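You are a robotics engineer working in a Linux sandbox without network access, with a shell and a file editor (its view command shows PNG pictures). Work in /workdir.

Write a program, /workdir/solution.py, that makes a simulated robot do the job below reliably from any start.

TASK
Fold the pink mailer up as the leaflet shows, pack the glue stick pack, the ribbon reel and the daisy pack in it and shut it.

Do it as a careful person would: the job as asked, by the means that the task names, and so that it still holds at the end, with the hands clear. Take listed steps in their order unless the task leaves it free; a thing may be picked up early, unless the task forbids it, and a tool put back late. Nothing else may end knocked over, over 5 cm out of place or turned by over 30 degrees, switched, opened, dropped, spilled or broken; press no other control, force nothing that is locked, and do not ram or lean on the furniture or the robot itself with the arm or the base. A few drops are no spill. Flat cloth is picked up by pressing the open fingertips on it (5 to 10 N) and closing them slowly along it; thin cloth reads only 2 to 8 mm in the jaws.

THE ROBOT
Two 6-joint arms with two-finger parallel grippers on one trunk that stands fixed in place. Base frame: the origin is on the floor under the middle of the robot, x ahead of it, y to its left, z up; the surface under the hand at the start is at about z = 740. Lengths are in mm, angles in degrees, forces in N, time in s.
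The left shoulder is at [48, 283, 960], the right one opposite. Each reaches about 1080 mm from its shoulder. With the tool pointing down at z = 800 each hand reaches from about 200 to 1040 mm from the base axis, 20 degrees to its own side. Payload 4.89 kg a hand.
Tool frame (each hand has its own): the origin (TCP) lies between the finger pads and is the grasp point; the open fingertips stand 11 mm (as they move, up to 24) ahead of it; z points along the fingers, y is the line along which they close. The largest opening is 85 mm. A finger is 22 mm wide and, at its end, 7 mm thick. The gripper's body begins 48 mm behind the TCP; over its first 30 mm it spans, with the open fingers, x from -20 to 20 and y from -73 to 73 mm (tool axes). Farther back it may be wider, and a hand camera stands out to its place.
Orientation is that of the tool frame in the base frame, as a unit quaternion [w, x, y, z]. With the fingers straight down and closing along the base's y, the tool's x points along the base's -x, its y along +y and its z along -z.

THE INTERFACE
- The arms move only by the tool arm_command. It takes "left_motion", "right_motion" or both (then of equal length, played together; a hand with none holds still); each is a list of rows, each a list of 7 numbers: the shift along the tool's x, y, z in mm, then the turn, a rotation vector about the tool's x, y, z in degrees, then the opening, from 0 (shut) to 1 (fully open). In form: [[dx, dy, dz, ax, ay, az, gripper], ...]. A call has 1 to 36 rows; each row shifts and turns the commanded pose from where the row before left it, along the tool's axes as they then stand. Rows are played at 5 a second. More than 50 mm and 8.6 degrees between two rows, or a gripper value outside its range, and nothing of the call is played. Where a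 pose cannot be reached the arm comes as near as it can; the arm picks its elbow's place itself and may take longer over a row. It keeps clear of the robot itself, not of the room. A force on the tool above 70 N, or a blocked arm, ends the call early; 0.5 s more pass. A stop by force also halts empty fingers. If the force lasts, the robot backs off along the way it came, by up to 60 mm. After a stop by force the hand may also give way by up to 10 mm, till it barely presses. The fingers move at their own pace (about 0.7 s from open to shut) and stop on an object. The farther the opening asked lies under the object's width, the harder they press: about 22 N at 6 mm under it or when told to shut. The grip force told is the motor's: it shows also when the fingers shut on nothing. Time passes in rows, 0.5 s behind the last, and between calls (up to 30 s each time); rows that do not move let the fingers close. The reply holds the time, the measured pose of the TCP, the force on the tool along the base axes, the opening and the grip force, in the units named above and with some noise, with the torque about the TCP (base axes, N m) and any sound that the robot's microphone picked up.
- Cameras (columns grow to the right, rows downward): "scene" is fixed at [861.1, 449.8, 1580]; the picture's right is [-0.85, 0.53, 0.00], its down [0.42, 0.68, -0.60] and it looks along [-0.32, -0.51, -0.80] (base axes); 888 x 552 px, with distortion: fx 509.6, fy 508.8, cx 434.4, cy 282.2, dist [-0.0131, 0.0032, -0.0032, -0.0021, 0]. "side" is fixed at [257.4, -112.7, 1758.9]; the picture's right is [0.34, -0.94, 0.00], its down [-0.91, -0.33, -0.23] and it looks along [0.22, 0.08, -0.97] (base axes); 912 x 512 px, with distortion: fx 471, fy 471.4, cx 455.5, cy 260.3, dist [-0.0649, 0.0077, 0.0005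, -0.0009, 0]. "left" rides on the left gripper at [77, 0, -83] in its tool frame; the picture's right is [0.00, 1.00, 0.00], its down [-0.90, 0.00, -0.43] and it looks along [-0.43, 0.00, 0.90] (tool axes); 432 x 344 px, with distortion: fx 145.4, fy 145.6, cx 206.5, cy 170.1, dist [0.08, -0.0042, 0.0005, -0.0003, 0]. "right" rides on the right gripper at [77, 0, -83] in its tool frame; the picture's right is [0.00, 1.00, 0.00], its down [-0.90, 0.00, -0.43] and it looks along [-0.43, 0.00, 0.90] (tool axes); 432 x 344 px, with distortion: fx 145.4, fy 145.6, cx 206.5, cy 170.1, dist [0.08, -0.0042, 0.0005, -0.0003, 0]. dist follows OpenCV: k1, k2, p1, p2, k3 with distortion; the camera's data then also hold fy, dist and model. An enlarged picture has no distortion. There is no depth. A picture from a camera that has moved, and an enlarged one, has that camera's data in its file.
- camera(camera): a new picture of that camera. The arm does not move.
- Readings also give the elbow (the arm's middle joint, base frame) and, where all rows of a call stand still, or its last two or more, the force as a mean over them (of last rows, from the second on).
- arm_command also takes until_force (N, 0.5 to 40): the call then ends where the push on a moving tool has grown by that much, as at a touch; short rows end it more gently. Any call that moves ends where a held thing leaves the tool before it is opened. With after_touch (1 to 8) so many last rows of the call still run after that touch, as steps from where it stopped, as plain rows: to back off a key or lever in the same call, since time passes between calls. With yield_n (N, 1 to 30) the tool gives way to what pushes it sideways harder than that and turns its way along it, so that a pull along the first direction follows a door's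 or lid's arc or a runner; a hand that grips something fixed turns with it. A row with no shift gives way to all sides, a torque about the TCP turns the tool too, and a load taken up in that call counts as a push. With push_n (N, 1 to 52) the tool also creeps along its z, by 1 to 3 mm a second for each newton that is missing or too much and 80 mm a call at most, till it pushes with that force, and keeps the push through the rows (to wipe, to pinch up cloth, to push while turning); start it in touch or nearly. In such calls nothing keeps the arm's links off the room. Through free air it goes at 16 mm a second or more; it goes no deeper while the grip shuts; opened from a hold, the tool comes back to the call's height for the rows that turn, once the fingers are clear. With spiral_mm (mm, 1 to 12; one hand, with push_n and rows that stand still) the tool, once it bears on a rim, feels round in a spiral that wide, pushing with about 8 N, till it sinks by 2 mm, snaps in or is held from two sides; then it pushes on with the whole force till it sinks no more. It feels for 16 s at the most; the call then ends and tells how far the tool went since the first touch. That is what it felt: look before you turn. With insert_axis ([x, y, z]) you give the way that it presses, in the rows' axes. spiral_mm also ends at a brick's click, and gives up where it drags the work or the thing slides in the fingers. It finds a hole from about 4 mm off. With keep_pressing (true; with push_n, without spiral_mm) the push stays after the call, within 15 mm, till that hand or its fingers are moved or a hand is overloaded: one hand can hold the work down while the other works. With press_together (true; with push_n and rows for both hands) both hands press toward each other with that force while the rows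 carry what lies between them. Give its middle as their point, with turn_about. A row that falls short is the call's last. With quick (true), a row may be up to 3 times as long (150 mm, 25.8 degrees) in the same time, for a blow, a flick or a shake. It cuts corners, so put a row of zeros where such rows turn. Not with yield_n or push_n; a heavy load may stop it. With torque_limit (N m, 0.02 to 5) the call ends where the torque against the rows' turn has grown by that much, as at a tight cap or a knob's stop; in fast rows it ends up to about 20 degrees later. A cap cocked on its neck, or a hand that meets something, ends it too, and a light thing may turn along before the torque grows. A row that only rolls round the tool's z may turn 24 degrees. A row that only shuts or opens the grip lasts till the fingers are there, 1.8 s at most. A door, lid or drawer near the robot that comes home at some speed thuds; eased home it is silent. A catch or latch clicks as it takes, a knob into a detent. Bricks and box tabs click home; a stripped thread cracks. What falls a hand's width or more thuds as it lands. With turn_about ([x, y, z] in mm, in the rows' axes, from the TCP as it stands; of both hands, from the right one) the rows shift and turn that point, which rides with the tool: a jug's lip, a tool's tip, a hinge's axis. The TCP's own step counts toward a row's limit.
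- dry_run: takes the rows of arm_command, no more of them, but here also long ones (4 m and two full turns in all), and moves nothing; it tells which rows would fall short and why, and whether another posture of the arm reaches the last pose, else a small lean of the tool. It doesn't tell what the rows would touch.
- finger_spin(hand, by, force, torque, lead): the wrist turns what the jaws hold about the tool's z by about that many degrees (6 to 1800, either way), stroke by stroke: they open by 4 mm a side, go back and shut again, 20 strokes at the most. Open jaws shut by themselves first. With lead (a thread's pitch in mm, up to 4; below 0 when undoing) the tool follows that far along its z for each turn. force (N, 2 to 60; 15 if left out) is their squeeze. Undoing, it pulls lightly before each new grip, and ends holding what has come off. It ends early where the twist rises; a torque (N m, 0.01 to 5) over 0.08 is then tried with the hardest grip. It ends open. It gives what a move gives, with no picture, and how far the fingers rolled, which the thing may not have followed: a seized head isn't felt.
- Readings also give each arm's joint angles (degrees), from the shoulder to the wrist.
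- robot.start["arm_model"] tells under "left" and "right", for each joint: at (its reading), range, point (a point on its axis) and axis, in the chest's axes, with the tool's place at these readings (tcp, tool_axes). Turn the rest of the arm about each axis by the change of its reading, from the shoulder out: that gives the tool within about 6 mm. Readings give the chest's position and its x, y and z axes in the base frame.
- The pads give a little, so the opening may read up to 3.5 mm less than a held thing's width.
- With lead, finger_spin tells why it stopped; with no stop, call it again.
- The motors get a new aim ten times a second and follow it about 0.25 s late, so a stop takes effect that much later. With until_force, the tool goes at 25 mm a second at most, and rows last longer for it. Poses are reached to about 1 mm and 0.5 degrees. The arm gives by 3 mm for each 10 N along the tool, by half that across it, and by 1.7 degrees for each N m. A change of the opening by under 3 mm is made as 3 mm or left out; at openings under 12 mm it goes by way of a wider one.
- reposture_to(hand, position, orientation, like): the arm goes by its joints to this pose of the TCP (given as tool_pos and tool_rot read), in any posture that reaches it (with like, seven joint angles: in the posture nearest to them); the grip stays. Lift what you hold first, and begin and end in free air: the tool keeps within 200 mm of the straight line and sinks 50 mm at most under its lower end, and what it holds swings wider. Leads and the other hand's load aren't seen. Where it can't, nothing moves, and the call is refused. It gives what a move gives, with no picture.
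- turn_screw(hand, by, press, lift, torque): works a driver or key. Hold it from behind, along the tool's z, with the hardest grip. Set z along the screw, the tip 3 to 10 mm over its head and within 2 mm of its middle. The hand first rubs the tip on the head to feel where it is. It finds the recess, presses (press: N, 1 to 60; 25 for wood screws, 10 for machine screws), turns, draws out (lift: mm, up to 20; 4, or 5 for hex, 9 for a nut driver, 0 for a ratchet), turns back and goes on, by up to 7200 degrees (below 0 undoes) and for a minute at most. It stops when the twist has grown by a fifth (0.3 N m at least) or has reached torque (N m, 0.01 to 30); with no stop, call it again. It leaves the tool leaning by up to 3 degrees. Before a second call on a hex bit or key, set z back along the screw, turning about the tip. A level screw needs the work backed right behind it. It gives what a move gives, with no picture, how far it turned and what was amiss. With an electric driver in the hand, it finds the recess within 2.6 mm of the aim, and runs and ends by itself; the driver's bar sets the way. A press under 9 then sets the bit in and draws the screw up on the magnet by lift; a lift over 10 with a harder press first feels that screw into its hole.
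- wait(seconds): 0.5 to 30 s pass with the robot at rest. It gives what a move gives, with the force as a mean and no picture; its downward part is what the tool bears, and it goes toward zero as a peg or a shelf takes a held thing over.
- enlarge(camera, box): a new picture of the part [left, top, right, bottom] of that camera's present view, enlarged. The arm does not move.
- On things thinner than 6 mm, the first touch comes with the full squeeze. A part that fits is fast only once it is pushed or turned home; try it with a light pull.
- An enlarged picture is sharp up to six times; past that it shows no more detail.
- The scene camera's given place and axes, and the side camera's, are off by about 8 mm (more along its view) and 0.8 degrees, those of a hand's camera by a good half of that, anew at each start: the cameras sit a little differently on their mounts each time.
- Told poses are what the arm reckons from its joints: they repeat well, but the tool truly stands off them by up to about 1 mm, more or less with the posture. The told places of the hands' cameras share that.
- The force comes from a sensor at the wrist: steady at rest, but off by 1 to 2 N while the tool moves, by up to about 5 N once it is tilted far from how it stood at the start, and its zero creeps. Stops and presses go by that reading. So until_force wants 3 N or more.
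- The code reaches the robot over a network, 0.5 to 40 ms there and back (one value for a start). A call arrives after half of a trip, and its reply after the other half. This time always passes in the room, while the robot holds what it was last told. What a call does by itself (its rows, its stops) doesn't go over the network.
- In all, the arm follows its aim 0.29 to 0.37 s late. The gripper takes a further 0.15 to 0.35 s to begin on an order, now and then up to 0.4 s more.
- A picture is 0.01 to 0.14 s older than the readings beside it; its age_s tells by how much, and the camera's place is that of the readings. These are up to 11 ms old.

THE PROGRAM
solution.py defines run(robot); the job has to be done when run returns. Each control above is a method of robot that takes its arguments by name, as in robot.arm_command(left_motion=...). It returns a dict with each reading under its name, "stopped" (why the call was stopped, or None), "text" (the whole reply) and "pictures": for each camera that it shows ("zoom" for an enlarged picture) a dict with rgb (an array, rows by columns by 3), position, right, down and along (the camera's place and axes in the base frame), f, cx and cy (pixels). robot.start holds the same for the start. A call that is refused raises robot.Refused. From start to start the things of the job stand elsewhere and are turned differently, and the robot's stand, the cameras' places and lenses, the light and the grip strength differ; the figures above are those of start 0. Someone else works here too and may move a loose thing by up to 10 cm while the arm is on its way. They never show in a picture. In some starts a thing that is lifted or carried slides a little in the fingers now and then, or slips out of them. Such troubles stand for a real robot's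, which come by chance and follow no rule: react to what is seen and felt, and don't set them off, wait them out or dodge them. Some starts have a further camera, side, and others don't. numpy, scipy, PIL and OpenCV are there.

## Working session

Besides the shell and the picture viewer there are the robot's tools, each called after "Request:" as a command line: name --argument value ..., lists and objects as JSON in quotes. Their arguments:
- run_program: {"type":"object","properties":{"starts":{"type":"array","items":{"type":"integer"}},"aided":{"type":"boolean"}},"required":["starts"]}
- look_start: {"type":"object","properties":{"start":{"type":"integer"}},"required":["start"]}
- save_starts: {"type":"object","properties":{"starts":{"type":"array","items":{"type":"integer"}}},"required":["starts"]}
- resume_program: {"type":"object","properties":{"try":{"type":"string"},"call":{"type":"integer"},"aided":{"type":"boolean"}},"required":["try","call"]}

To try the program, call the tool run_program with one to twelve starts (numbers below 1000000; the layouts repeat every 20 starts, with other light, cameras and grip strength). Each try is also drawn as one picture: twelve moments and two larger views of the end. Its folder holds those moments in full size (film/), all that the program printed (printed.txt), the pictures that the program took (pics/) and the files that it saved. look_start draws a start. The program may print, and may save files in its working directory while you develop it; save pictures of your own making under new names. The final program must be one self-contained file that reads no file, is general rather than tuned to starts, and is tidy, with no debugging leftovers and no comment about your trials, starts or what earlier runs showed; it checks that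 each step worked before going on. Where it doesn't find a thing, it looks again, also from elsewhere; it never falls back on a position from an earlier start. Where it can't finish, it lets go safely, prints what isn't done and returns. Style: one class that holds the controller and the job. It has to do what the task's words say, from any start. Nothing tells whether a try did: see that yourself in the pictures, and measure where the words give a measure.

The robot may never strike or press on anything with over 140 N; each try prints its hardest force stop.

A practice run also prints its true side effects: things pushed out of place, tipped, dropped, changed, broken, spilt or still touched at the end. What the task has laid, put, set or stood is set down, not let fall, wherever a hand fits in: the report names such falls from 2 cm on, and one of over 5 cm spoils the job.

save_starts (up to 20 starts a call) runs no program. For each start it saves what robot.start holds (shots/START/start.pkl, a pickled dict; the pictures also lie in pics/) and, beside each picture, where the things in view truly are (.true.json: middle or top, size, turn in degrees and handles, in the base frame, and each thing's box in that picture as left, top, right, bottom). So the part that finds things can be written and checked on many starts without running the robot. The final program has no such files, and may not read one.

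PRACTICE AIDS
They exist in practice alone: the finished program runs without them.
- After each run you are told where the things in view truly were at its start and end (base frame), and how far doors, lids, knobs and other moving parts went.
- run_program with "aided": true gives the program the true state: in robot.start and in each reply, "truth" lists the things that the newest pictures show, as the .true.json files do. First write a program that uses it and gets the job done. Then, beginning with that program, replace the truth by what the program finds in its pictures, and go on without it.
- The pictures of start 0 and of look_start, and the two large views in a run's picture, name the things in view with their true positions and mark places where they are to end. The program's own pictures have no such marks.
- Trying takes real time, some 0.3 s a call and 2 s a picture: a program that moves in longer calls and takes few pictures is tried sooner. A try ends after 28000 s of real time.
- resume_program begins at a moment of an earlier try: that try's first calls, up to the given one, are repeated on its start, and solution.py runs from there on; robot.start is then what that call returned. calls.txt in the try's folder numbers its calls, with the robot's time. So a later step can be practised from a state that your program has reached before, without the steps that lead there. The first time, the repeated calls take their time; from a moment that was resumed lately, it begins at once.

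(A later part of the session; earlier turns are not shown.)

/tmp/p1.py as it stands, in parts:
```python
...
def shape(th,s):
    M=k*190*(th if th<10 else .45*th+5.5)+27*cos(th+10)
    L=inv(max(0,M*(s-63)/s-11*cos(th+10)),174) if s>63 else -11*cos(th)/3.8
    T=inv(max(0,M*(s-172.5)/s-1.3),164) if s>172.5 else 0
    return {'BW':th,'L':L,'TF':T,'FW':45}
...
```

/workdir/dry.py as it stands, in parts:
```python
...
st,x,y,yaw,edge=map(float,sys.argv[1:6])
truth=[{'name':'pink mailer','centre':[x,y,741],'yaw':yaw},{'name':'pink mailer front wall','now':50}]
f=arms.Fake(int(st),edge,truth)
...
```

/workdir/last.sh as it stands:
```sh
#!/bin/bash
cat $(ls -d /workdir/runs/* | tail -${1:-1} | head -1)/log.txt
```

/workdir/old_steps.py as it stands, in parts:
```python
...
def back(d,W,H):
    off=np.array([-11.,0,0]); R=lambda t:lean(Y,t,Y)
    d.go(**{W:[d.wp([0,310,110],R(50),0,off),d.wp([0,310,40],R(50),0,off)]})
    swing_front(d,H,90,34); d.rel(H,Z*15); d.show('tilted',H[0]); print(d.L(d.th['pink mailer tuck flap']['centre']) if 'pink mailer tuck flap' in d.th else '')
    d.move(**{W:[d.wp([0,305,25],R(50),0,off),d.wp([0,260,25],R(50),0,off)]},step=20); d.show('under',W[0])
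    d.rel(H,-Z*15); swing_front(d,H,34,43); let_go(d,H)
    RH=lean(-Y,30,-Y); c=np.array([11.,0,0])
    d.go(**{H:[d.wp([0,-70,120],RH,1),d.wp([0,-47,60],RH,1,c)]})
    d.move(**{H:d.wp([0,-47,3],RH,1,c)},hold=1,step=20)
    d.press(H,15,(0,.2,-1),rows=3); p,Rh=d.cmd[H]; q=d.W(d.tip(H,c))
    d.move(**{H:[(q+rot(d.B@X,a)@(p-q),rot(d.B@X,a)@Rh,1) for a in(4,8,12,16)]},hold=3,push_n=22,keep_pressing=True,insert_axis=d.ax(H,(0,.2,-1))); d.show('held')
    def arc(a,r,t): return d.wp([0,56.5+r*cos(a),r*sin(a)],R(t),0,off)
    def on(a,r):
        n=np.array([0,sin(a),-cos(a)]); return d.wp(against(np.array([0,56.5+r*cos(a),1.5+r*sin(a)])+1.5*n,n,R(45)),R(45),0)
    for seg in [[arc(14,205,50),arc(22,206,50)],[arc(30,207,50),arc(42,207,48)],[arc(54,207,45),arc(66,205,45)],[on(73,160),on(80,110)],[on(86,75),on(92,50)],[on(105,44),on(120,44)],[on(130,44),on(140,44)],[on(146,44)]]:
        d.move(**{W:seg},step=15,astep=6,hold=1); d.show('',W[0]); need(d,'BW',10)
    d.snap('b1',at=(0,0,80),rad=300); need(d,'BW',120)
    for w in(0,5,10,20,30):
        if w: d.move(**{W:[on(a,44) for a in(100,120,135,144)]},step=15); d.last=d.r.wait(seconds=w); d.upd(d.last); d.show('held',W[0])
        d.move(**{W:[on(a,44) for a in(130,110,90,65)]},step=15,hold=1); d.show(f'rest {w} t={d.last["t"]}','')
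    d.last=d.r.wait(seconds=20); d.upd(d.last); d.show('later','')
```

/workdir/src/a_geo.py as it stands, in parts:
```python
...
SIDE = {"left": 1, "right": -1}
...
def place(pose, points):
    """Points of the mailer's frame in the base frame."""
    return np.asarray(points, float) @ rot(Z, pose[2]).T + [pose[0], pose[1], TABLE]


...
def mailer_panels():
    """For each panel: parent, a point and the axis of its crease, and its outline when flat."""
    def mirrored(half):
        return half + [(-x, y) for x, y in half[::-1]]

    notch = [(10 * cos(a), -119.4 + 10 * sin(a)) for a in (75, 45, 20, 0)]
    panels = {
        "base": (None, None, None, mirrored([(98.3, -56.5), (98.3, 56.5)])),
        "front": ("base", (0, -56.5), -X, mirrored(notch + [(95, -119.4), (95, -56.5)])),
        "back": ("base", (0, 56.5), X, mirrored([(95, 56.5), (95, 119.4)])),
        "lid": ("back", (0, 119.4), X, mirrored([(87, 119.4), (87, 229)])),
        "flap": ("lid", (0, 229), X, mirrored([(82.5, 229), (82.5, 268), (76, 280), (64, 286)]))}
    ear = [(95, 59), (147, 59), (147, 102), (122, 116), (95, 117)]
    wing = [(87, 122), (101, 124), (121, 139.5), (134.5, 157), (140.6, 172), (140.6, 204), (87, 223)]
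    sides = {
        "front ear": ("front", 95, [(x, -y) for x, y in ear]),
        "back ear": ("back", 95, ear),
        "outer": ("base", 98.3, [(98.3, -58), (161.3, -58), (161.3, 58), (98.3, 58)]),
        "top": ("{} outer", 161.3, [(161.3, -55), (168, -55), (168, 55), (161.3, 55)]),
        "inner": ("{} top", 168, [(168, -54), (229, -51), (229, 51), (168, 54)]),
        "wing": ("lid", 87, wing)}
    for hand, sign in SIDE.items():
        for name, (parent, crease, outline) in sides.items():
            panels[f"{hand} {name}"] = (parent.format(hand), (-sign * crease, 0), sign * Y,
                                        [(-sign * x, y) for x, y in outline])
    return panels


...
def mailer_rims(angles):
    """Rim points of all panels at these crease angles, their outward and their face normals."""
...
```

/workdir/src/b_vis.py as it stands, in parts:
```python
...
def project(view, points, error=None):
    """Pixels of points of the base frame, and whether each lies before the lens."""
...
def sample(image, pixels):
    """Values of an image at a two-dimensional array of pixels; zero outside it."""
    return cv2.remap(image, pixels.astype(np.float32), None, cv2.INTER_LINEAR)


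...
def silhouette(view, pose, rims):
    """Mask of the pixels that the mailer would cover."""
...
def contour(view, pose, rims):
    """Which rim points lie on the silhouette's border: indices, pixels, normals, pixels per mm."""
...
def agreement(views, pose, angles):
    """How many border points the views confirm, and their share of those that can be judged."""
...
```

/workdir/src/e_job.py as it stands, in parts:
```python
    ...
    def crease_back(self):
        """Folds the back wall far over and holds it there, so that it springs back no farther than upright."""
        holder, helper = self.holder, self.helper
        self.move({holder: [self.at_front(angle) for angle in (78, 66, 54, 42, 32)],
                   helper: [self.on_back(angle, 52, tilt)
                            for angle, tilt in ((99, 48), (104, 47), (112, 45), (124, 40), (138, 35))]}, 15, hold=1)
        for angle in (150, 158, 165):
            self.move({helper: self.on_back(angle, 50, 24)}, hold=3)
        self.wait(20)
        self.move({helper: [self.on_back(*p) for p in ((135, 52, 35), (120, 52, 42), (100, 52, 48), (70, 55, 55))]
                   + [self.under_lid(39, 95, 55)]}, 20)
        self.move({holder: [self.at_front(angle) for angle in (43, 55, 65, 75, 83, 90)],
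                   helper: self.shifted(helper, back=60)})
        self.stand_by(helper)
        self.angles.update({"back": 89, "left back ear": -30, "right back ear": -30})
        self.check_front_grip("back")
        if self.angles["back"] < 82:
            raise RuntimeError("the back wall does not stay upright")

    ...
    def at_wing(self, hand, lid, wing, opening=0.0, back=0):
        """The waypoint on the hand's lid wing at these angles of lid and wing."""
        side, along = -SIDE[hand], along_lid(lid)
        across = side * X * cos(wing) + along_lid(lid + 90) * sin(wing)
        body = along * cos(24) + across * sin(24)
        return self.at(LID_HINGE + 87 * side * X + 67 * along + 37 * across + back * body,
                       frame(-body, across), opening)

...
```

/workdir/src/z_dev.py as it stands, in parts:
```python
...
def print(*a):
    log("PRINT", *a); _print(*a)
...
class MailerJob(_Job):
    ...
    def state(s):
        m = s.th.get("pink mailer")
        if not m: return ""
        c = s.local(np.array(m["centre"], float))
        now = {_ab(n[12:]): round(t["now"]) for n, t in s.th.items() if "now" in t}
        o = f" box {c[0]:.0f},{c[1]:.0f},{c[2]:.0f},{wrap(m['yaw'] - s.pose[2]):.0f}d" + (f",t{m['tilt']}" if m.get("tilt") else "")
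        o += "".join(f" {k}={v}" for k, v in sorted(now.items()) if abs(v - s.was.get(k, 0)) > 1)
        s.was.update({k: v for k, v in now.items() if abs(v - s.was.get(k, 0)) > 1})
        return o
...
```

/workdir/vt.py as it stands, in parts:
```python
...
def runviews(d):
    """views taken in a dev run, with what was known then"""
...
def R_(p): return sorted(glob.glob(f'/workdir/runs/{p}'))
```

```bash
cd /workdir; ./last.sh | cut -c1-175 | grep -v "^\[[0-9]*\] \(stand_by\|look_around\)" | sed 's/:[0-9]* |/ |/' 
```

```text
  SURVEY [550.9 -69.  -92.6] 415.0 870.0 {'glue stick pack': array([593., 282.,  18.]), 'ribbon reel': array([ 497., -399.,    0.]), 'daisy pack': array([ 617., -387.,   18.])
[12] pick |r 315,80,144 w85.2 box -0,0,1,1d
  SIGHT daisy pack True [ 616.5 -384.5   15. ] ([617.0, -387.0, 749.0], 105.0)
[14] pick |r 313,79,79 w85.2 box -0,0,1,1d
  SIGHT daisy pack True [ 617.5 -385.    15. ] ([617.0, -387.0, 749.0], 105.0)
[16] pick |r 313,81,33 w77.2 box -0,0,1,1d
[17] pick |r 313,80,11 w77.2 box -0,0,1,1d
[18] pick |r 313,80,5 w53.5 box -0,0,1,1d
     ~ daisy pack [617.0, -385.0, 778.0] 0
[19] pick |r 313,80,35 w53.5 box -0,0,1,1d
     ~ daisy pack [604.0, -456.0, 779.0] 0
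[20] put_aside |r 384,71,35 w53.5 box -0,0,1,1d
[21] set_down |r 383,70,23 w53.5 box -0,0,1,1d
     ~ daisy pack [604.0, -455.0, 749.0] 0
     * {'stopped in row 4 (right hand)': "the force on the tool changed by as much as was asked; the commanded pose now lies on the row's line, as far along as the tool got"}
[22] set_down |r 383,70,5 w53.5 box -0,0,1,1d
[23] set_down |r 383,70,7 w60.5 box -0,0,1,1d
[24] set_down |r 383,70,96 w60.5 box -0,0,1,1d
[26] pick |l -353,27,145 w85.2 box -0,0,1,1d
  SIGHT glue stick pack False [594.  286.   15.8] ([592.0, 287.0, 748.0], 16.0)
[28] pick |l -356,27,81 w85.2 box -0,0,1,1d
  SIGHT glue stick pack True [595.  285.5  15.8] ([592.0, 287.0, 748.0], 16.0)
     ~ glue stick pack [639.0, 252.0, 748.0] 0
[30] pick |l -356,28,32 w68.0 box -0,0,1,1d
     * {'stopped in row 3 (left hand)': "the force on the tool changed by as much as was asked; the commanded pose now lies on the row's line, as far along as the tool got"}
[31] pick |l -356,29,15 w68.5 box -0,0,1,1d
[32] pick |l -356,29,20 w85.2 box -0,0,1,1d
[33] pick |l -356,29,91 w85.2 box -0,0,1,1d
[34] pick |l -357,28,80 w85.2 box -0,0,1,1d
  SIGHT glue stick pack False [651.5 244.5  18. ] ([650.0, 244.0, 748.0], 18.0)
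[36] pick |l -318,86,79 w85.2 box -0,0,1,1d
  SIGHT glue stick pack True [652.5 242.5  18. ] ([650.0, 244.0, 748.0], 18.0)
[38] pick |l -316,87,31 w68.5 box -0,0,1,1d
[39] pick |l -316,87,9 w68.5 box -0,0,1,1d
[40] pick |l -316,87,4 w45.2 box -0,0,1,1d
     ~ glue stick pack [650.0, 242.0, 778.0] 0
[41] pick |l -316,87,33 w45.2 box -0,0,1,1d
     ~ glue stick pack [722.0, 340.0, 778.0] 0
[42] put_aside |l -417,155,34 w45.2 box -0,0,1,1d
[43] set_down |l -417,155,22 w45.2 box -0,0,1,1d
     ~ glue stick pack [723.0, 340.0, 748.0] 0
     * {'stopped in row 4 (left hand)': "the force on the tool changed by as much as was asked; the commanded pose now lies on the row's line, as far along as the tool got"}
[44] set_down |l -417,155,4 w45.2 box -0,0,1,1d
[45] set_down |l -417,155,5 w51.2 box -0,0,1,1d
[46] set_down |l -417,155,95 w51.2 box -0,0,1,1d
[48] hold_blank |r -0,31,50 w84.8 box -0,0,1,1d
  LOC hold_blank:840 moved 0.6 pose [550.5 -68.9 -92.5] agree 447 0.90 {'front': 0}  box 0,0,1,0d 1s
[53] hold_blank |r -0,31,8 w84.8 box 0,1,1,0d
[54] hold_blank |r -1,31,7 F2,2,31 e10 w85.5 box 0,1,1,0d
  LOC hold_blank:843 moved 0.2 pose [550.7 -68.8 -92.5] agree 417 0.94 {'front': 0}  box 0,1,1,0d 1s
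[59] raise_front |l -29,-138,69 box 0,1,1,0d
[60] raise_front |l -30,-137,1 e2 box 0,1,1,0d
[61] raise_front |l -29,-137,-0 box 0,1,1,0d
[62] raise_front |l -29,-138,0 box 0,1,1,0d
[63] raise_front |l -30,-129,0 F-2,-13,3 e3 box 0,1,1,0d
[64] raise_front |l -29,-106,49 F-6,-14,11 e5 box 0,1,1,0d FW=51
[65] raise_front |l -27,-132,10 box 0,1,1,0d FW=21
[66] raise_front |l -28,-72,42 F-0,-3,1 box 0,1,1,0d FW=87
[67] raise_front |l -65,-85,76 w67.5 box 0,1,1,0d FW=42
[68] raise_front |l -55,-57,31 F-1,-4,2 w38.5 box 0,1,1,0d FW=72
[69] raise_front |l -55,-56,32 w3.2 box 0,1,2,0d FW=89
[70] raise_front |r 0,47,63 w84.8 box 0,0,2,0d,t1
[72] carry |l -55,-56,34 w2.8 box -0,1,3,0d,t1
  LOC check_front_grip:912 moved 3.6 pose [601.   86.9 179.8] agree 677 0.98 {'back': -1}  box 1,-2,3,0d,t1 1s
[77] raise_back |r -0,325,35 F2,-2,-2 box 1,-2,3,0d,t1
[78] raise_back |l -55,-82,109 F1,-4,-1 w2.8 box 0,-0,89,0d,t4 FW=28
[79] raise_back |r -0,261,35 box 0,-0,89,0d,t4
[80] raise_back |l -55,-79,22 F1,-4,-0 w2.8 box 1,-0,11,-1d,t9 FW=48
[81] release_front |l -55,-79,23 F1,-4,-0 w26.0 box 0,-0,10,-1d,t9
[82] release_front |l -55,-125,61 F0,-4,-1 w26.0 box 0,-1,10,-1d,t9
[83] raise_back |l 0,-14,51 w85.2 box 0,-3,10,-1d,t9
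[84] raise_back |l 0,-11,9 F1,0,3 w85.2 box 0,-3,6,-1d,t5 BW=4 L=4
[85] raise_back |l -1,-11,6 F5,-6,22 e7 w86.0 box 0,-3,1,-1d BW=9 L=7 TF=2
[86] raise_back |r 0,225,110 F2,-2,-2 box 0,-3,1,-1d BW=35 L=1
[87] raise_back |l 3,-36,95 w85.2 box 0,-3,1,-1d
  LOC raise_back:963 moved 2.5 pose [601.5  87.8 179. ] agree 595 0.90 {'front': 48, 'back': 35}  box 1,-2,1,-0d 1s
[92] hold_front |l -55,-109,60 F0,-3,0 w38.0 box 1,-2,1,-0d
[93] hold_front |l -55,-77,23 F-0,-3,-0 w38.0 box 1,-2,1,-0d
[94] hold_front |l -55,-76,23 F-0,-4,-0 w2.8 box 1,-1,3,-0d,t1
[95] hold_front |l -56,-55,32 w2.8 box 0,2,3,-0d,t2 BW=37 FW=88
[96] raise_back |r 0,60,57 box 1,-0,3,-0d,t1 BW=96
[97] crease_back |l -56,-82,16 F1,-7,-1 w2.8 |r 0,20,39 box 2,-3,2,-0d BW=136 FW=32
[98] crease_back |r -0,16,34 F3,8,12 e5 box 1,-4,1,-0d BW=143 LBE=-11 RBE=-11
[99] crease_back |r -0,12,30 F3,10,19 e8 box 1,-4,1,-0d BW=147 L=-1 LBE=-22 RBE=-22
[100] crease_back |r -0,10,27 F5,9,21 e10 box 1,-4,1,-0d BW=150 L=-5 LBE=-32 RBE=-32 TF=0
[102] crease_back |r 1,136,50 F2,-2,-2 box 2,-2,3,-0d,t1 BW=94 L=0 LBE=-30 RBE=-30
[103] crease_back |l -55,-56,31 w2.8 |r 1,185,85 box 2,1,4,-0d,t1 BW=88 FW=88
  LOC check_front_grip:912 moved 4.0 pose [601.3  84.5 179.4] agree 553 0.97 {'back': 87}  box 1,-2,3,-0d,t1 1s
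[109] carry |l -54,-58,32 w2.8 box 3,-2,4,0d,t1
  LOC check_front_grip:912 moved 5.5 pose [597.8  -4.1 -90.5] agree 646 0.96 {'back': 87}  box -1,0,4,0d,t1 1s
[114] fold_ears |r 149,138,66 box -1,0,4,0d,t1
[115] fold_ears |r 63,35,12 box -1,0,4,0d,t2 BW=86 RBE=159
[116] fold_ears |r 173,21,84 box -1,0,4,0d,t1 RBE=88 ROW=-2
[117] fold_ears |r 149,-90,95 box -1,0,4,0d,t2
[118] fold_ears |r 63,-34,26 box -1,-1,4,-1d,t1 RFE=163
[119] fold_ears |r 141,-25,114 box -1,0,4,-1d,t1 RFE=90
[120] fold_side |r 256,-6,19 box -1,-1,4,-1d,t2
[121] fold_side |l -54,-81,88 w2.8 box 3,-2,71,-1d,t2 FW=34
[122] fold_side |r 213,-5,19 F-1,-2,-2 box 4,-2,73,-1d,t1
[123] fold_side |l -54,-56,33 w2.8 box 4,1,4,-1d,t1 FW=89 LBE=-25 RIW=5 ROW=10 RWT=6
[124] fold_side |r 147,-5,70 F-1,-2,-3 w42.8 box 3,1,4,0d,t1 ROW=67
[125] fold_side |r 92,-5,69 F2,-2,0 w44.0 box 1,1,3,0d,t1 RBE=91 RIW=11 ROW=90 RWT=30
[126] fold_side |r 80,-4,50 F5,-0,6 e2 w44.8 box -0,1,2,0d,t1 RIW=15 RWT=96
[127] fold_side |r 88,-5,16 F3,-0,6 e2 w27.2 box 1,1,3,0d,t1 RIW=61 RWT=99
[128] fold_side |r 96,-4,16 F2,-1,7 e3 w9.2 box 1,1,3,0d,t1 RIW=109 RWT=71
[129] fold_side |r 96,-5,18 F5,1,-1 e2 w9.2 box 1,1,4,0d
     * {'heard': 'click, click'}
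[130] fold_side |r 95,-4,15 F8,-7,32 e13 w9.2 box -0,1,3,0d,t1 RIW=101 RWT=80
[131] fold_side |r 95,-4,15 F5,1,7 e3 w9.2 box -0,1,3,0d,t1
[132] release_front |l -54,-55,32 w26.0 box -0,1,1,0d
[133] release_front |l -54,-56,91 w26.0 box -1,1,2,0d
[134] second_side |l -55,-55,151 box -1,1,1,0d
[135] fold_ears |l -177,154,111 e2 box -1,1,2,0d LLW=-6
[136] fold_ears |l -149,138,65 F-4,1,0 box -1,1,2,0d
[137] fold_ears |l -63,35,12 box -0,2,2,-1d BW=88 LBE=160
[138] fold_ears |l -172,22,83 box -0,1,2,0d
[139] fold_ears |l -149,-90,93 box -1,1,1,0d
[140] fold_ears |l -63,-33,26 box -0,0,2,0d LBE=89 LFE=163
[141] fold_ears |l -141,-24,113 box -0,0,1,0d LFE=90
[142] fold_side |l -255,-4,17 F-4,-1,0 e3 box -0,0,2,0d
[143] fold_side |r 98,-5,15 w9.2 box 2,0,21,0d,t12
[144] fold_side |l -212,-4,18 F-4,-1,0 e2 box 2,0,21,0d,t12
[145] fold_side |r 95,-5,14 w9.2 box -0,1,3,-1d,t1 LIW=5 LOW=10 LWT=5
[146] fold_side |l -147,-5,69 F-4,-1,-1 w42.0 box -0,0,3,0d,t1 LOW=65
[147] fold_side |l -91,-4,68 F-8,-0,1 w42.8 box 1,0,2,0d LIW=11 LOW=90 LWT=30
[148] fold_side |l -78,-4,48 F-2,0,3 w42.5 box -0,1,1,-1d LIW=16 LWT=100
[149] fold_side |l -86,-4,15 F-1,0,8 w27.2 box -0,0,2,-1d LIW=60
[150] fold_side |l -95,-4,15 F2,-0,7 w9.2 box 1,1,2,0d LIW=109 LWT=71
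[151] fold_side |l -95,-4,17 e3 w9.2 box -0,1,3,0d,t1
     * {'heard': 'click, click'}
[152] fold_side |l -95,-3,10 F-5,-3,22 e8 w9.2 box 1,1,1,-1d LIW=98 LWT=82
[153] fold_side |l -95,-4,10 F-3,1,-1 e3 w9.2 box -0,0,2,0d
[154] flatten_tops |l -94,-4,12 e2 w25.2 |r 95,-5,14 w25.2 box 1,0,1,0d RIW=99
[155] flatten_tops |l -95,-4,78 w25.2 |r 95,-5,79 w25.2 box 1,0,1,0d
[156] flatten_tops |l -94,-4,89 |r 95,-5,90 box 1,0,1,0d
  LOC flatten_tops:1092 moved 2.0 pose [598.7  -5.7 -90.6] agree 554 0.93 {}  box -1,-1,1,1d 0s
[161] flatten_tops |l -94,-4,65 F1,-5,22 e8 |r 94,-5,65 F-0,-5,19 e8 box -1,-1,1,1d LIW=90 LWT=91 RIW=92 RWT=87
[162] flatten_tops |l -95,-4,109 e2 |r 95,-5,110 box -1,-1,1,1d
  LOC crease_flap:1107 moved 0.1 pose [598.8  -5.7 -90.6] agree 646 0.94 {'lid': 3, 'flap': 3}  box -1,-1,1,1d 1s
[167] hold_wall |l -95,-4,94 w34.0 box -1,-1,1,1d
[168] hold_wall |l -94,-5,23 w34.0 box -1,-1,1,1d
[169] hold_wall |l -95,-4,23 e2 w9.5 box 0,-1,2,1d
[170] crease_flap |r 35,44,258 w50.8 box 1,-1,2,1d
[171] crease_flap |r 35,50,193 w50.8 box 0,-1,2,1d
[172] crease_flap |r 35,50,193 w2.8 box 0,-1,2,1d BW=90 L=3 TF=3
[173] crease_flap |r 35,130,139 F0,-1,5 w2.8 box 0,-2,2,1d BW=87 L=-51 TF=111
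[174] crease_flap |r 36,91,181 w2.8 box 0,-2,2,-0d BW=90 L=-24 TF=56
[175] crease_flap |r 35,91,181 w34.0 box 0,-2,2,-0d
[176] crease_flap |r 35,55,241 w34.0 |l -95,-4,24 w25.2 box 0,-2,1,-0d LWT=89
[177] crease_flap |l -95,-4,94 w25.2 box 0,-2,1,-0d
  LOC crease_flap:1124 moved 4.9 pose [595.2  -7.3 -91.1] agree 584 0.95 {'lid': -20, 'flap': 55}  box -1,2,1,0d 1s
  LOC pack:759 moved 0.1 pose [595.3  -7.4 -91.1] agree 583 0.95 {'lid': -20}  box -1,2,1,0d 1s
[187] pick |l -350,124,143 e3 w85.2 box -1,2,1,0d
  SIGHT glue stick pack True [724.5 339.5  18. ] ([723.0, 340.0, 748.0], 18.0)
[189] pick |l -349,123,78 e3 w85.2 box -1,2,1,0d
  SIGHT glue stick pack True [725.5 339.   18. ] ([723.0, 340.0, 748.0], 18.0)
[191] pick |l -349,124,29 e3 w68.5 box -1,2,1,0d
[192] pick |l -349,124,7 e3 w68.5 box -1,2,1,0d
[193] pick |l -349,124,3 e2 w45.2 box -1,2,1,0d
     ~ glue stick pack [723.0, 338.0, 778.0] 0
[194] pick |l -349,124,32 e3 w45.2 box -1,2,1,0d
     ~ glue stick pack [593.0, 215.0, 779.0] 0
[195] pack |l -219,-7,33 w45.2 box -1,2,1,0d
     ~ glue stick pack [596.0, -4.0, 800.0] 0
[196] pack |l 0,1,54 w45.2 box -1,2,1,0d
     ~ glue stick pack [596.0, -4.0, 771.0] 0
[197] set_down |l 0,1,25 w45.2 box -1,2,1,0d
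     ~ glue stick pack [597.0, -4.0, 753.0] 0
     * {'stopped in row 4 (left hand)': "the force on the tool changed by as much as was asked; the commanded pose now lies on the row's line, as far along as the tool got"}
[198] set_down |l 0,1,7 w45.2 box -1,2,2,0d
[199] set_down |l 1,1,8 w50.0 box -0,1,2,0d BW=87 FW=87
     ~ glue stick pack [596.0, -4.0, 842.0] 0
[200] set_down |l 0,1,98 w50.0 box -1,1,93,0d
     ~ glue stick pack [580.0, -1.0, 751.0] 0
     * {'heard': 'thud'}
[201] pack |l -200,-60,174 w36.0 box -4,-19,1,-2d BW=89 FW=89
  LOC pack:759 moved 24.0 pose [575.5  -4.1 -93.4] agree 594 0.97 {'lid': -20}  box -1,0,1,0d 1s
[207] pick |r 398,-55,144 w85.2 box -1,0,1,0d
  SIGHT ribbon reel True [ 499.5 -399.5    0. ] ([499.0, -401.0, 749.0], 79.0)
[209] pick |r 399,-53,80 w85.2 box -1,0,1,0d
  SIGHT ribbon reel True [ 499.  -398.5    0. ] ([499.0, -401.0, 749.0], 79.0)
[211] pick |r 398,-54,33 w74.5 box -1,0,1,0d
[212] pick |r 398,-53,11 w74.5 box -1,0,1,0d
[213] pick |r 398,-53,5 w51.5 box -1,0,1,0d
     ~ ribbon reel [499.0, -399.0, 779.0] 1
[214] pick |r 398,-53,35 w51.5 box -1,0,1,0d
     ~ ribbon reel [554.0, -223.0, 779.0] 0
[215] pack |r 220,-8,35 w51.5 box -1,0,1,0d
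     ~ ribbon reel [577.0, 31.0, 799.0] 0
[216] pack |r -35,0,55 w51.5 box -1,0,1,0d
[217] set_down |r -35,0,43 w51.5 box -1,0,1,0d
     ~ ribbon reel [577.0, 30.0, 768.0] 0
     * {'stopped in row 4 (right hand)': "the force on the tool changed by as much as was asked; the commanded pose now lies on the row's line, as far along as the tool got"}
[218] set_down |r -35,0,24 w51.5 box -1,0,1,0d
[219] set_down |r -35,0,25 w57.2 box -1,0,1,0d
[220] set_down |r -35,0,116 w57.2 box -1,0,1,0d
[221] pack |r 200,-60,173 w42.0 box -1,0,1,0d
  LOC pack:759 moved 0.2 pose [575.5  -4.  -93.4] agree 593 0.97 {'lid': -20}  box -1,0,1,0d 0s
[227] pick |r 448,56,145 w85.2 box -1,0,1,0d
  SIGHT daisy pack True [ 604.5 -452.5   15. ] ([604.0, -455.0, 749.0], 105.0)
[229] pick |r 446,55,79 w85.2 box -1,0,1,0d
  SIGHT daisy pack True [ 604.  -451.5   15. ] ([604.0, -455.0, 749.0], 105.0)
[231] pick |r 445,55,33 w77.2 box -1,0,1,0d
[232] pick |r 445,55,11 w77.2 box -1,0,1,0d
[233] pick |r 445,55,5 w53.2 box -1,0,1,0d
     ~ daisy pack [603.0, -452.0, 779.0] 0
[234] pick |r 445,55,35 w53.2 box -1,0,1,0d
     ~ daisy pack [553.0, -222.0, 779.0] 0
[235] pack |r 219,-9,35 w53.2 box -1,0,1,0d
     ~ daisy pack [573.0, -37.0, 799.0] 0
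[236] pack |r 33,-0,55 w53.2 box -1,0,1,0d
[237] set_down |r 33,-0,43 w53.2 box -1,0,1,0d
     ~ daisy pack [573.0, -37.0, 768.0] 0
     * {'stopped in row 4 (right hand)': "the force on the tool changed by as much as was asked; the commanded pose now lies on the row's line, as far along as the tool got"}
[238] set_down |r 33,0,24 w53.2 box -1,0,1,0d
[239] set_down |r 33,0,26 w60.5 box -1,0,1,0d
[240] set_down |r 32,-0,116 w60.5 box -1,0,1,0d
[241] pack |r 200,-62,172 e2 w45.2 box -1,0,1,0d
  LOC tuck_wings:1158 moved 0.2 pose [575.6  -4.  -93.4] agree 592 0.96 {'lid': -20, 'flap': 53}  box -1,0,1,0d 1s
[247] tuck_wings |l -156,104,197 w50.8 |r 156,103,197 w51.2 box -1,0,1,0d
[248] tuck_wings |l -125,79,127 w50.8 |r 125,79,128 w51.2 box -1,0,1,0d
[249] tuck_wings |l -124,79,128 F-3,-1,2 w3.2 |r 124,78,128 w2.8 box -2,-3,2,0d L=-20 LLW=0
[250] tuck_wings |l -83,25,136 F1,-0,4 w2.8 |r 83,25,134 w3.2 box 2,1,2,2d L=-6 LLW=94 RLW=98
[251] tuck_wings |l -87,-17,90 F3,-2,6 e3 w2.8 |r 86,-17,87 w2.8 box 2,2,3,0d,t1 L=43 LLW=90 RLW=92
[252] leave_wing |l -87,-17,87 F1,-3,-0 w14.8 box -0,3,3,-1d,t1 LLW=88
[253] leave_wing |l -87,-68,108 F2,-3,-0 w14.8 box -0,3,3,-1d,t1
[254] leave_wing |l -170,-90,170 w14.8 box -0,3,3,-1d,t1 BW=91
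[255] shut |l -0,-8,137 w80.0 box -0,4,3,-1d,t1
[256] shut |l -0,-14,124 F-3,2,3 w80.5 box -0,3,2,-1d,t1
[257] leave_wing |r 86,-18,87 w14.8 box -1,0,1,-1d L=40 RLW=88
[258] leave_wing |r 86,-68,107 w14.8 box 0,-2,1,-1d TF=58
[259] leave_wing |r 170,-91,169 w14.8 box 0,-2,1,-1d
[261] shut |l 0,-10,99 F-1,0,6 w65.2 box -0,2,1,0d L=48 TF=106
[262] shut |l -0,-16,81 F-0,1,6 w66.0 box -0,2,1,0d L=63
[263] shut |l -0,-34,76 F-1,3,5 w70.0 box -0,-10,1,-1d L=74 TF=101
[264] shut |l 0,-36,124 w69.5 box -0,-11,1,-1d
[265] press_lid |l 0,-36,139 box -0,-11,1,-1d
  LOC press_lid:1194 moved 14.2 pose [564.   -4.5 -94.8] agree 770 0.98 {'lid': 79}  box -2,1,1,1d 1s
     * {'stopped in row 11 (left hand)': "the force on the tool changed by as much as was asked; the commanded pose now lies on the row's line, as far along as the tool got"}
[270] press_lid |l -1,-35,62 box -2,1,1,1d L=91 TF=88
[272] press_lid |l 0,-35,140 box -2,1,1,1d
  LOC press_lid:1204 moved FAIL pose [564.   -4.5 -94.8] agree 597 1.00 {'lid': 90}  box -2,1,1,1d 2s
PRINT Trouble: the mailer does not look as it should
[279] withdraw |l -403,-149,235 w26.0 |r 413,-82,236 w26.0 box -2,1,1,1d
[280] withdraw |l -403,-149,235 w26.0 |r 413,-82,236 w26.0 box -2,1,1,1d
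  LOC attempt:1227 moved 1.4 pose [564.1  -3.5 -94.5] agree 2163 0.99 {'lid': 143, 'flap': 79, 'left wing': 129, 'right wing': 82}  box -1,1,1,1d 2s
  LOC tuck_wings:1158 moved 0.9 pose [563.6  -3.6 -94.3] agree 656 1.00 {'lid': 104, 'flap': 77}  box -1,1,1,0d 1s
     * {'right hand out of reach, approached as far as the arm can': "row 14 (row 14: the arm would meet the robot's body; short by 5.0 mm and 3.0 degrees)"}
[296] tuck_wings |l -237,-95,96 F3,-3,0 w50.8 |r 237,-62,94 w51.2 box -1,1,1,0d
PRINT Trouble: right hand out of reach, approached as far as the arm can
[297] withdraw |l -237,-95,96 F2,-3,-0 w50.8 |r 237,-62,94 w51.2 box -1,1,1,0d
     * {'right hand out of reach, approached as far as the arm can': "row 2 (row 2: the arm would meet the robot's body; short by 18.0 mm and 0.0 degrees)"}
[298] withdraw |l -232,-126,111 F2,-2,-1 w50.8 |r 235,-77,100 w51.2 box -1,1,1,0d
PRINT Stopped: right hand out of reach, approached as far as the arm can. Not done: shutting the lid.
END t 537.5 real 1162
```

View /workdir/runs/044_start214/film.png

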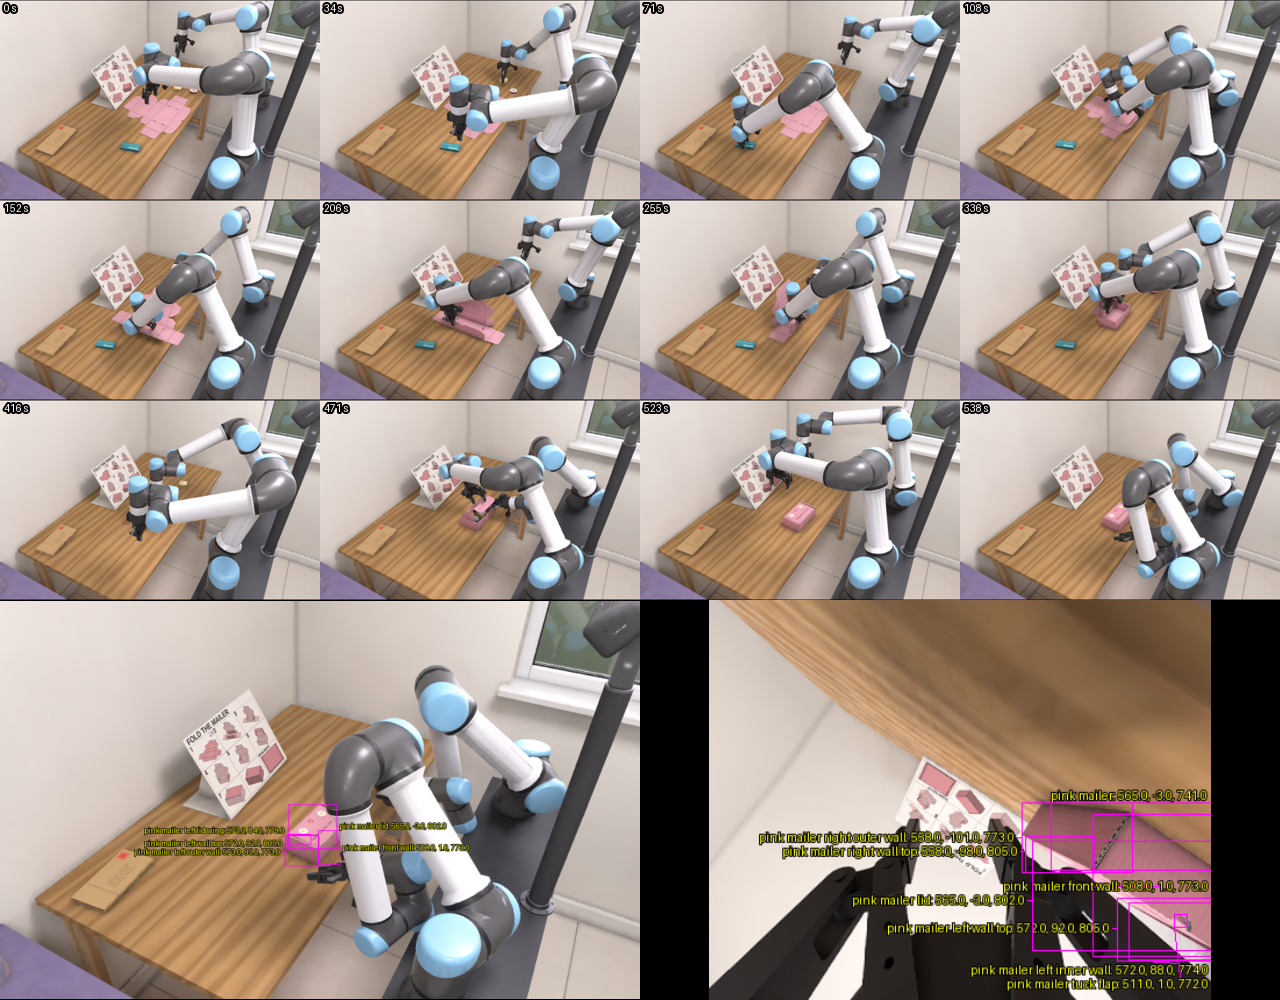

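```bash
cd /workdir && cat >> vt.py <<'EOF'
NAMES={'pink mailer front wall':'front','pink mailer back wall':'back','pink mailer lid':'lid','pink mailer tuck flap':'flap'}
for h in SIDE:
    for a,b in(('front ear','front ear'),('back ear','back ear'),('outer wall','outer'),('wall top','top'),('inner wall','inner'),('lid wing','wing')): NAMES[f'pink mailer {h} {a}']=f'{h} {b}'
def true_state(T):
    m=T['pink mailer']; return np.array([*m['centre'][:2],m['yaw']]),{NAMES[n]:t['now'] for n,t in T.items() if n in NAMES}
def groups(d):
    G=[]
    for v in runviews(d):
        s=v['shot']
        if G and G[-1][-1]['shot']['where']==s['where'] and s['name'] not in [x['name'] for x in G[-1]] and s['n']-G[-1][-1]['shot']['n']<=1: G[-1].append(v)
        else: G.append([v])
    return G
def show(V,pose,angles,size=330):
    out=[]; rims=mailer_rims(angles)
    for v in V:
        im=v['rgb'][...,::-1].astype('u1').copy(); P,ah=project(v,place(pose,rims[0])); H,W=im.shape[:2]
        P=P[ah&(P>0).all(1)&(P<[W,H]).all(1)]
        if len(P)<5: out.append(np.zeros((size,size,3),'u1')); continue
        c=(P.min(0)+P.max(0))/2; k=size/((P.max(0)-P.min(0)).max()+24); M=np.array([[k,0,size/2-k*c[0]],[0,k,size/2-k*c[1]]])
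        im=cv2.warpAffine(im,M,(size,size),flags=cv2.INTER_CUBIC)
        index,pixels,normals,scale=contour(v,pose,rims)
        if len(index):
            off=normals*(2.5+3*scale)[:,None]; i,o=sample(v['card'],np.stack([pixels-off,pixels+off]))
            for p,a,b in zip(pixels,i,o):
                col=(0,170,0) if a>.5 and b<-.5 else (0,0,255) if a<-.5 else (255,0,0) if b>.5 else (0,0,0)
                cv2.circle(im,tuple(int(x) for x in M@[*p,1]),2 if col[0] or col[2] else 1,col,-1)
        cv2.putText(im,f"{v['shot']['n']} {v['name']}",(3,14),0,.5,(0,255,255),1); out.append(im)
    return np.hstack(out+[np.zeros((size,size,3),'u1')]*(4-len(out)))
EOF
python3 - <<'EOF'
exec(open('/workdir/vt.py').read())
G=[g for g in groups(R_('044*')[0]) if len(g)>2]; ims=[]
for g in G:
    s=g[0]['shot']; pose,ang=true_state(g[-1]['shot']['truth']); print(s['n'],s['where'],agreement(g,pose,ang))
    if s['n'] in(49,88,157,275): ims.append(show(g,pose,ang))
cv2.imwrite('v/g.jpg',np.vstack(ims))
g=[g for g in G if g[0]['shot']['n']==275][0]; s=g[0]['shot']
print([(a,int(sum(np.sum(silhouette(v,s['pose'],mailer_rims({**s['angles'],'lid':a}))*v['card']) for v in g))) for a in range(-40,97,8)])
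EOF
```

```text
0 survey:610 (np.int64(824), np.float64(0.9353007945516458))
2 look_around:603 (np.int64(930), np.float64(0.9480122324159022))
7 look_around:606 (np.int64(898), np.float64(0.9325025960539979))
49 hold_blank:840 (np.int64(446), np.float64(0.9102040816326531))
55 hold_blank:843 (np.int64(416), np.float64(0.9476082004555809))
73 check_front_grip:912 (np.int64(641), np.float64(0.9816232771822359))
88 raise_back:963 (np.int64(578), np.float64(0.9045383411580594))
105 check_front_grip:912 (np.int64(541), np.float64(0.9730215827338129))
110 check_front_grip:912 (np.int64(633), np.float64(0.9476047904191617))
157 flatten_tops:1092 (np.int64(561), np.float64(0.9211822660098522))
163 crease_flap:1107 (np.int64(639), np.float64(0.9466666666666667))
179 crease_flap:1124 (np.int64(577), np.float64(0.9537190082644628))
183 pack:759 (np.int64(578), np.float64(0.9585406301824212))
203 pack:759 (np.int64(566), np.float64(0.9593220338983051))
223 pack:759 (np.int64(567), np.float64(0.9593908629441624))
243 tuck_wings:1158 (np.int64(573), np.float64(0.9534109816971714))
266 press_lid:1194 (np.int64(728), np.float64(0.9918256130790191))
275 press_lid:1204 (np.int64(593), np.float64(0.9983164983164983))
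282 look_around:603 (np.int64(1109), np.float64(0.9990990990990991))
287 look_around:606 (np.int64(1161), np.float64(0.998280309544282))
292 tuck_wings:1158 (np.int64(596), np.float64(0.9966555183946488))
[(-40, 4061), (-32, 4768), (-24, 5393), (-16, 6276), (-8, 7401), (0, 8794), (8, 10285), (16, 11823), (24, 13411), (32, 14281), (40, 15119), (48, 15447), (56, 15480), (64, 15478), (72, 15471), (80, 15484), (88, 15505), (96, 15523)]
```

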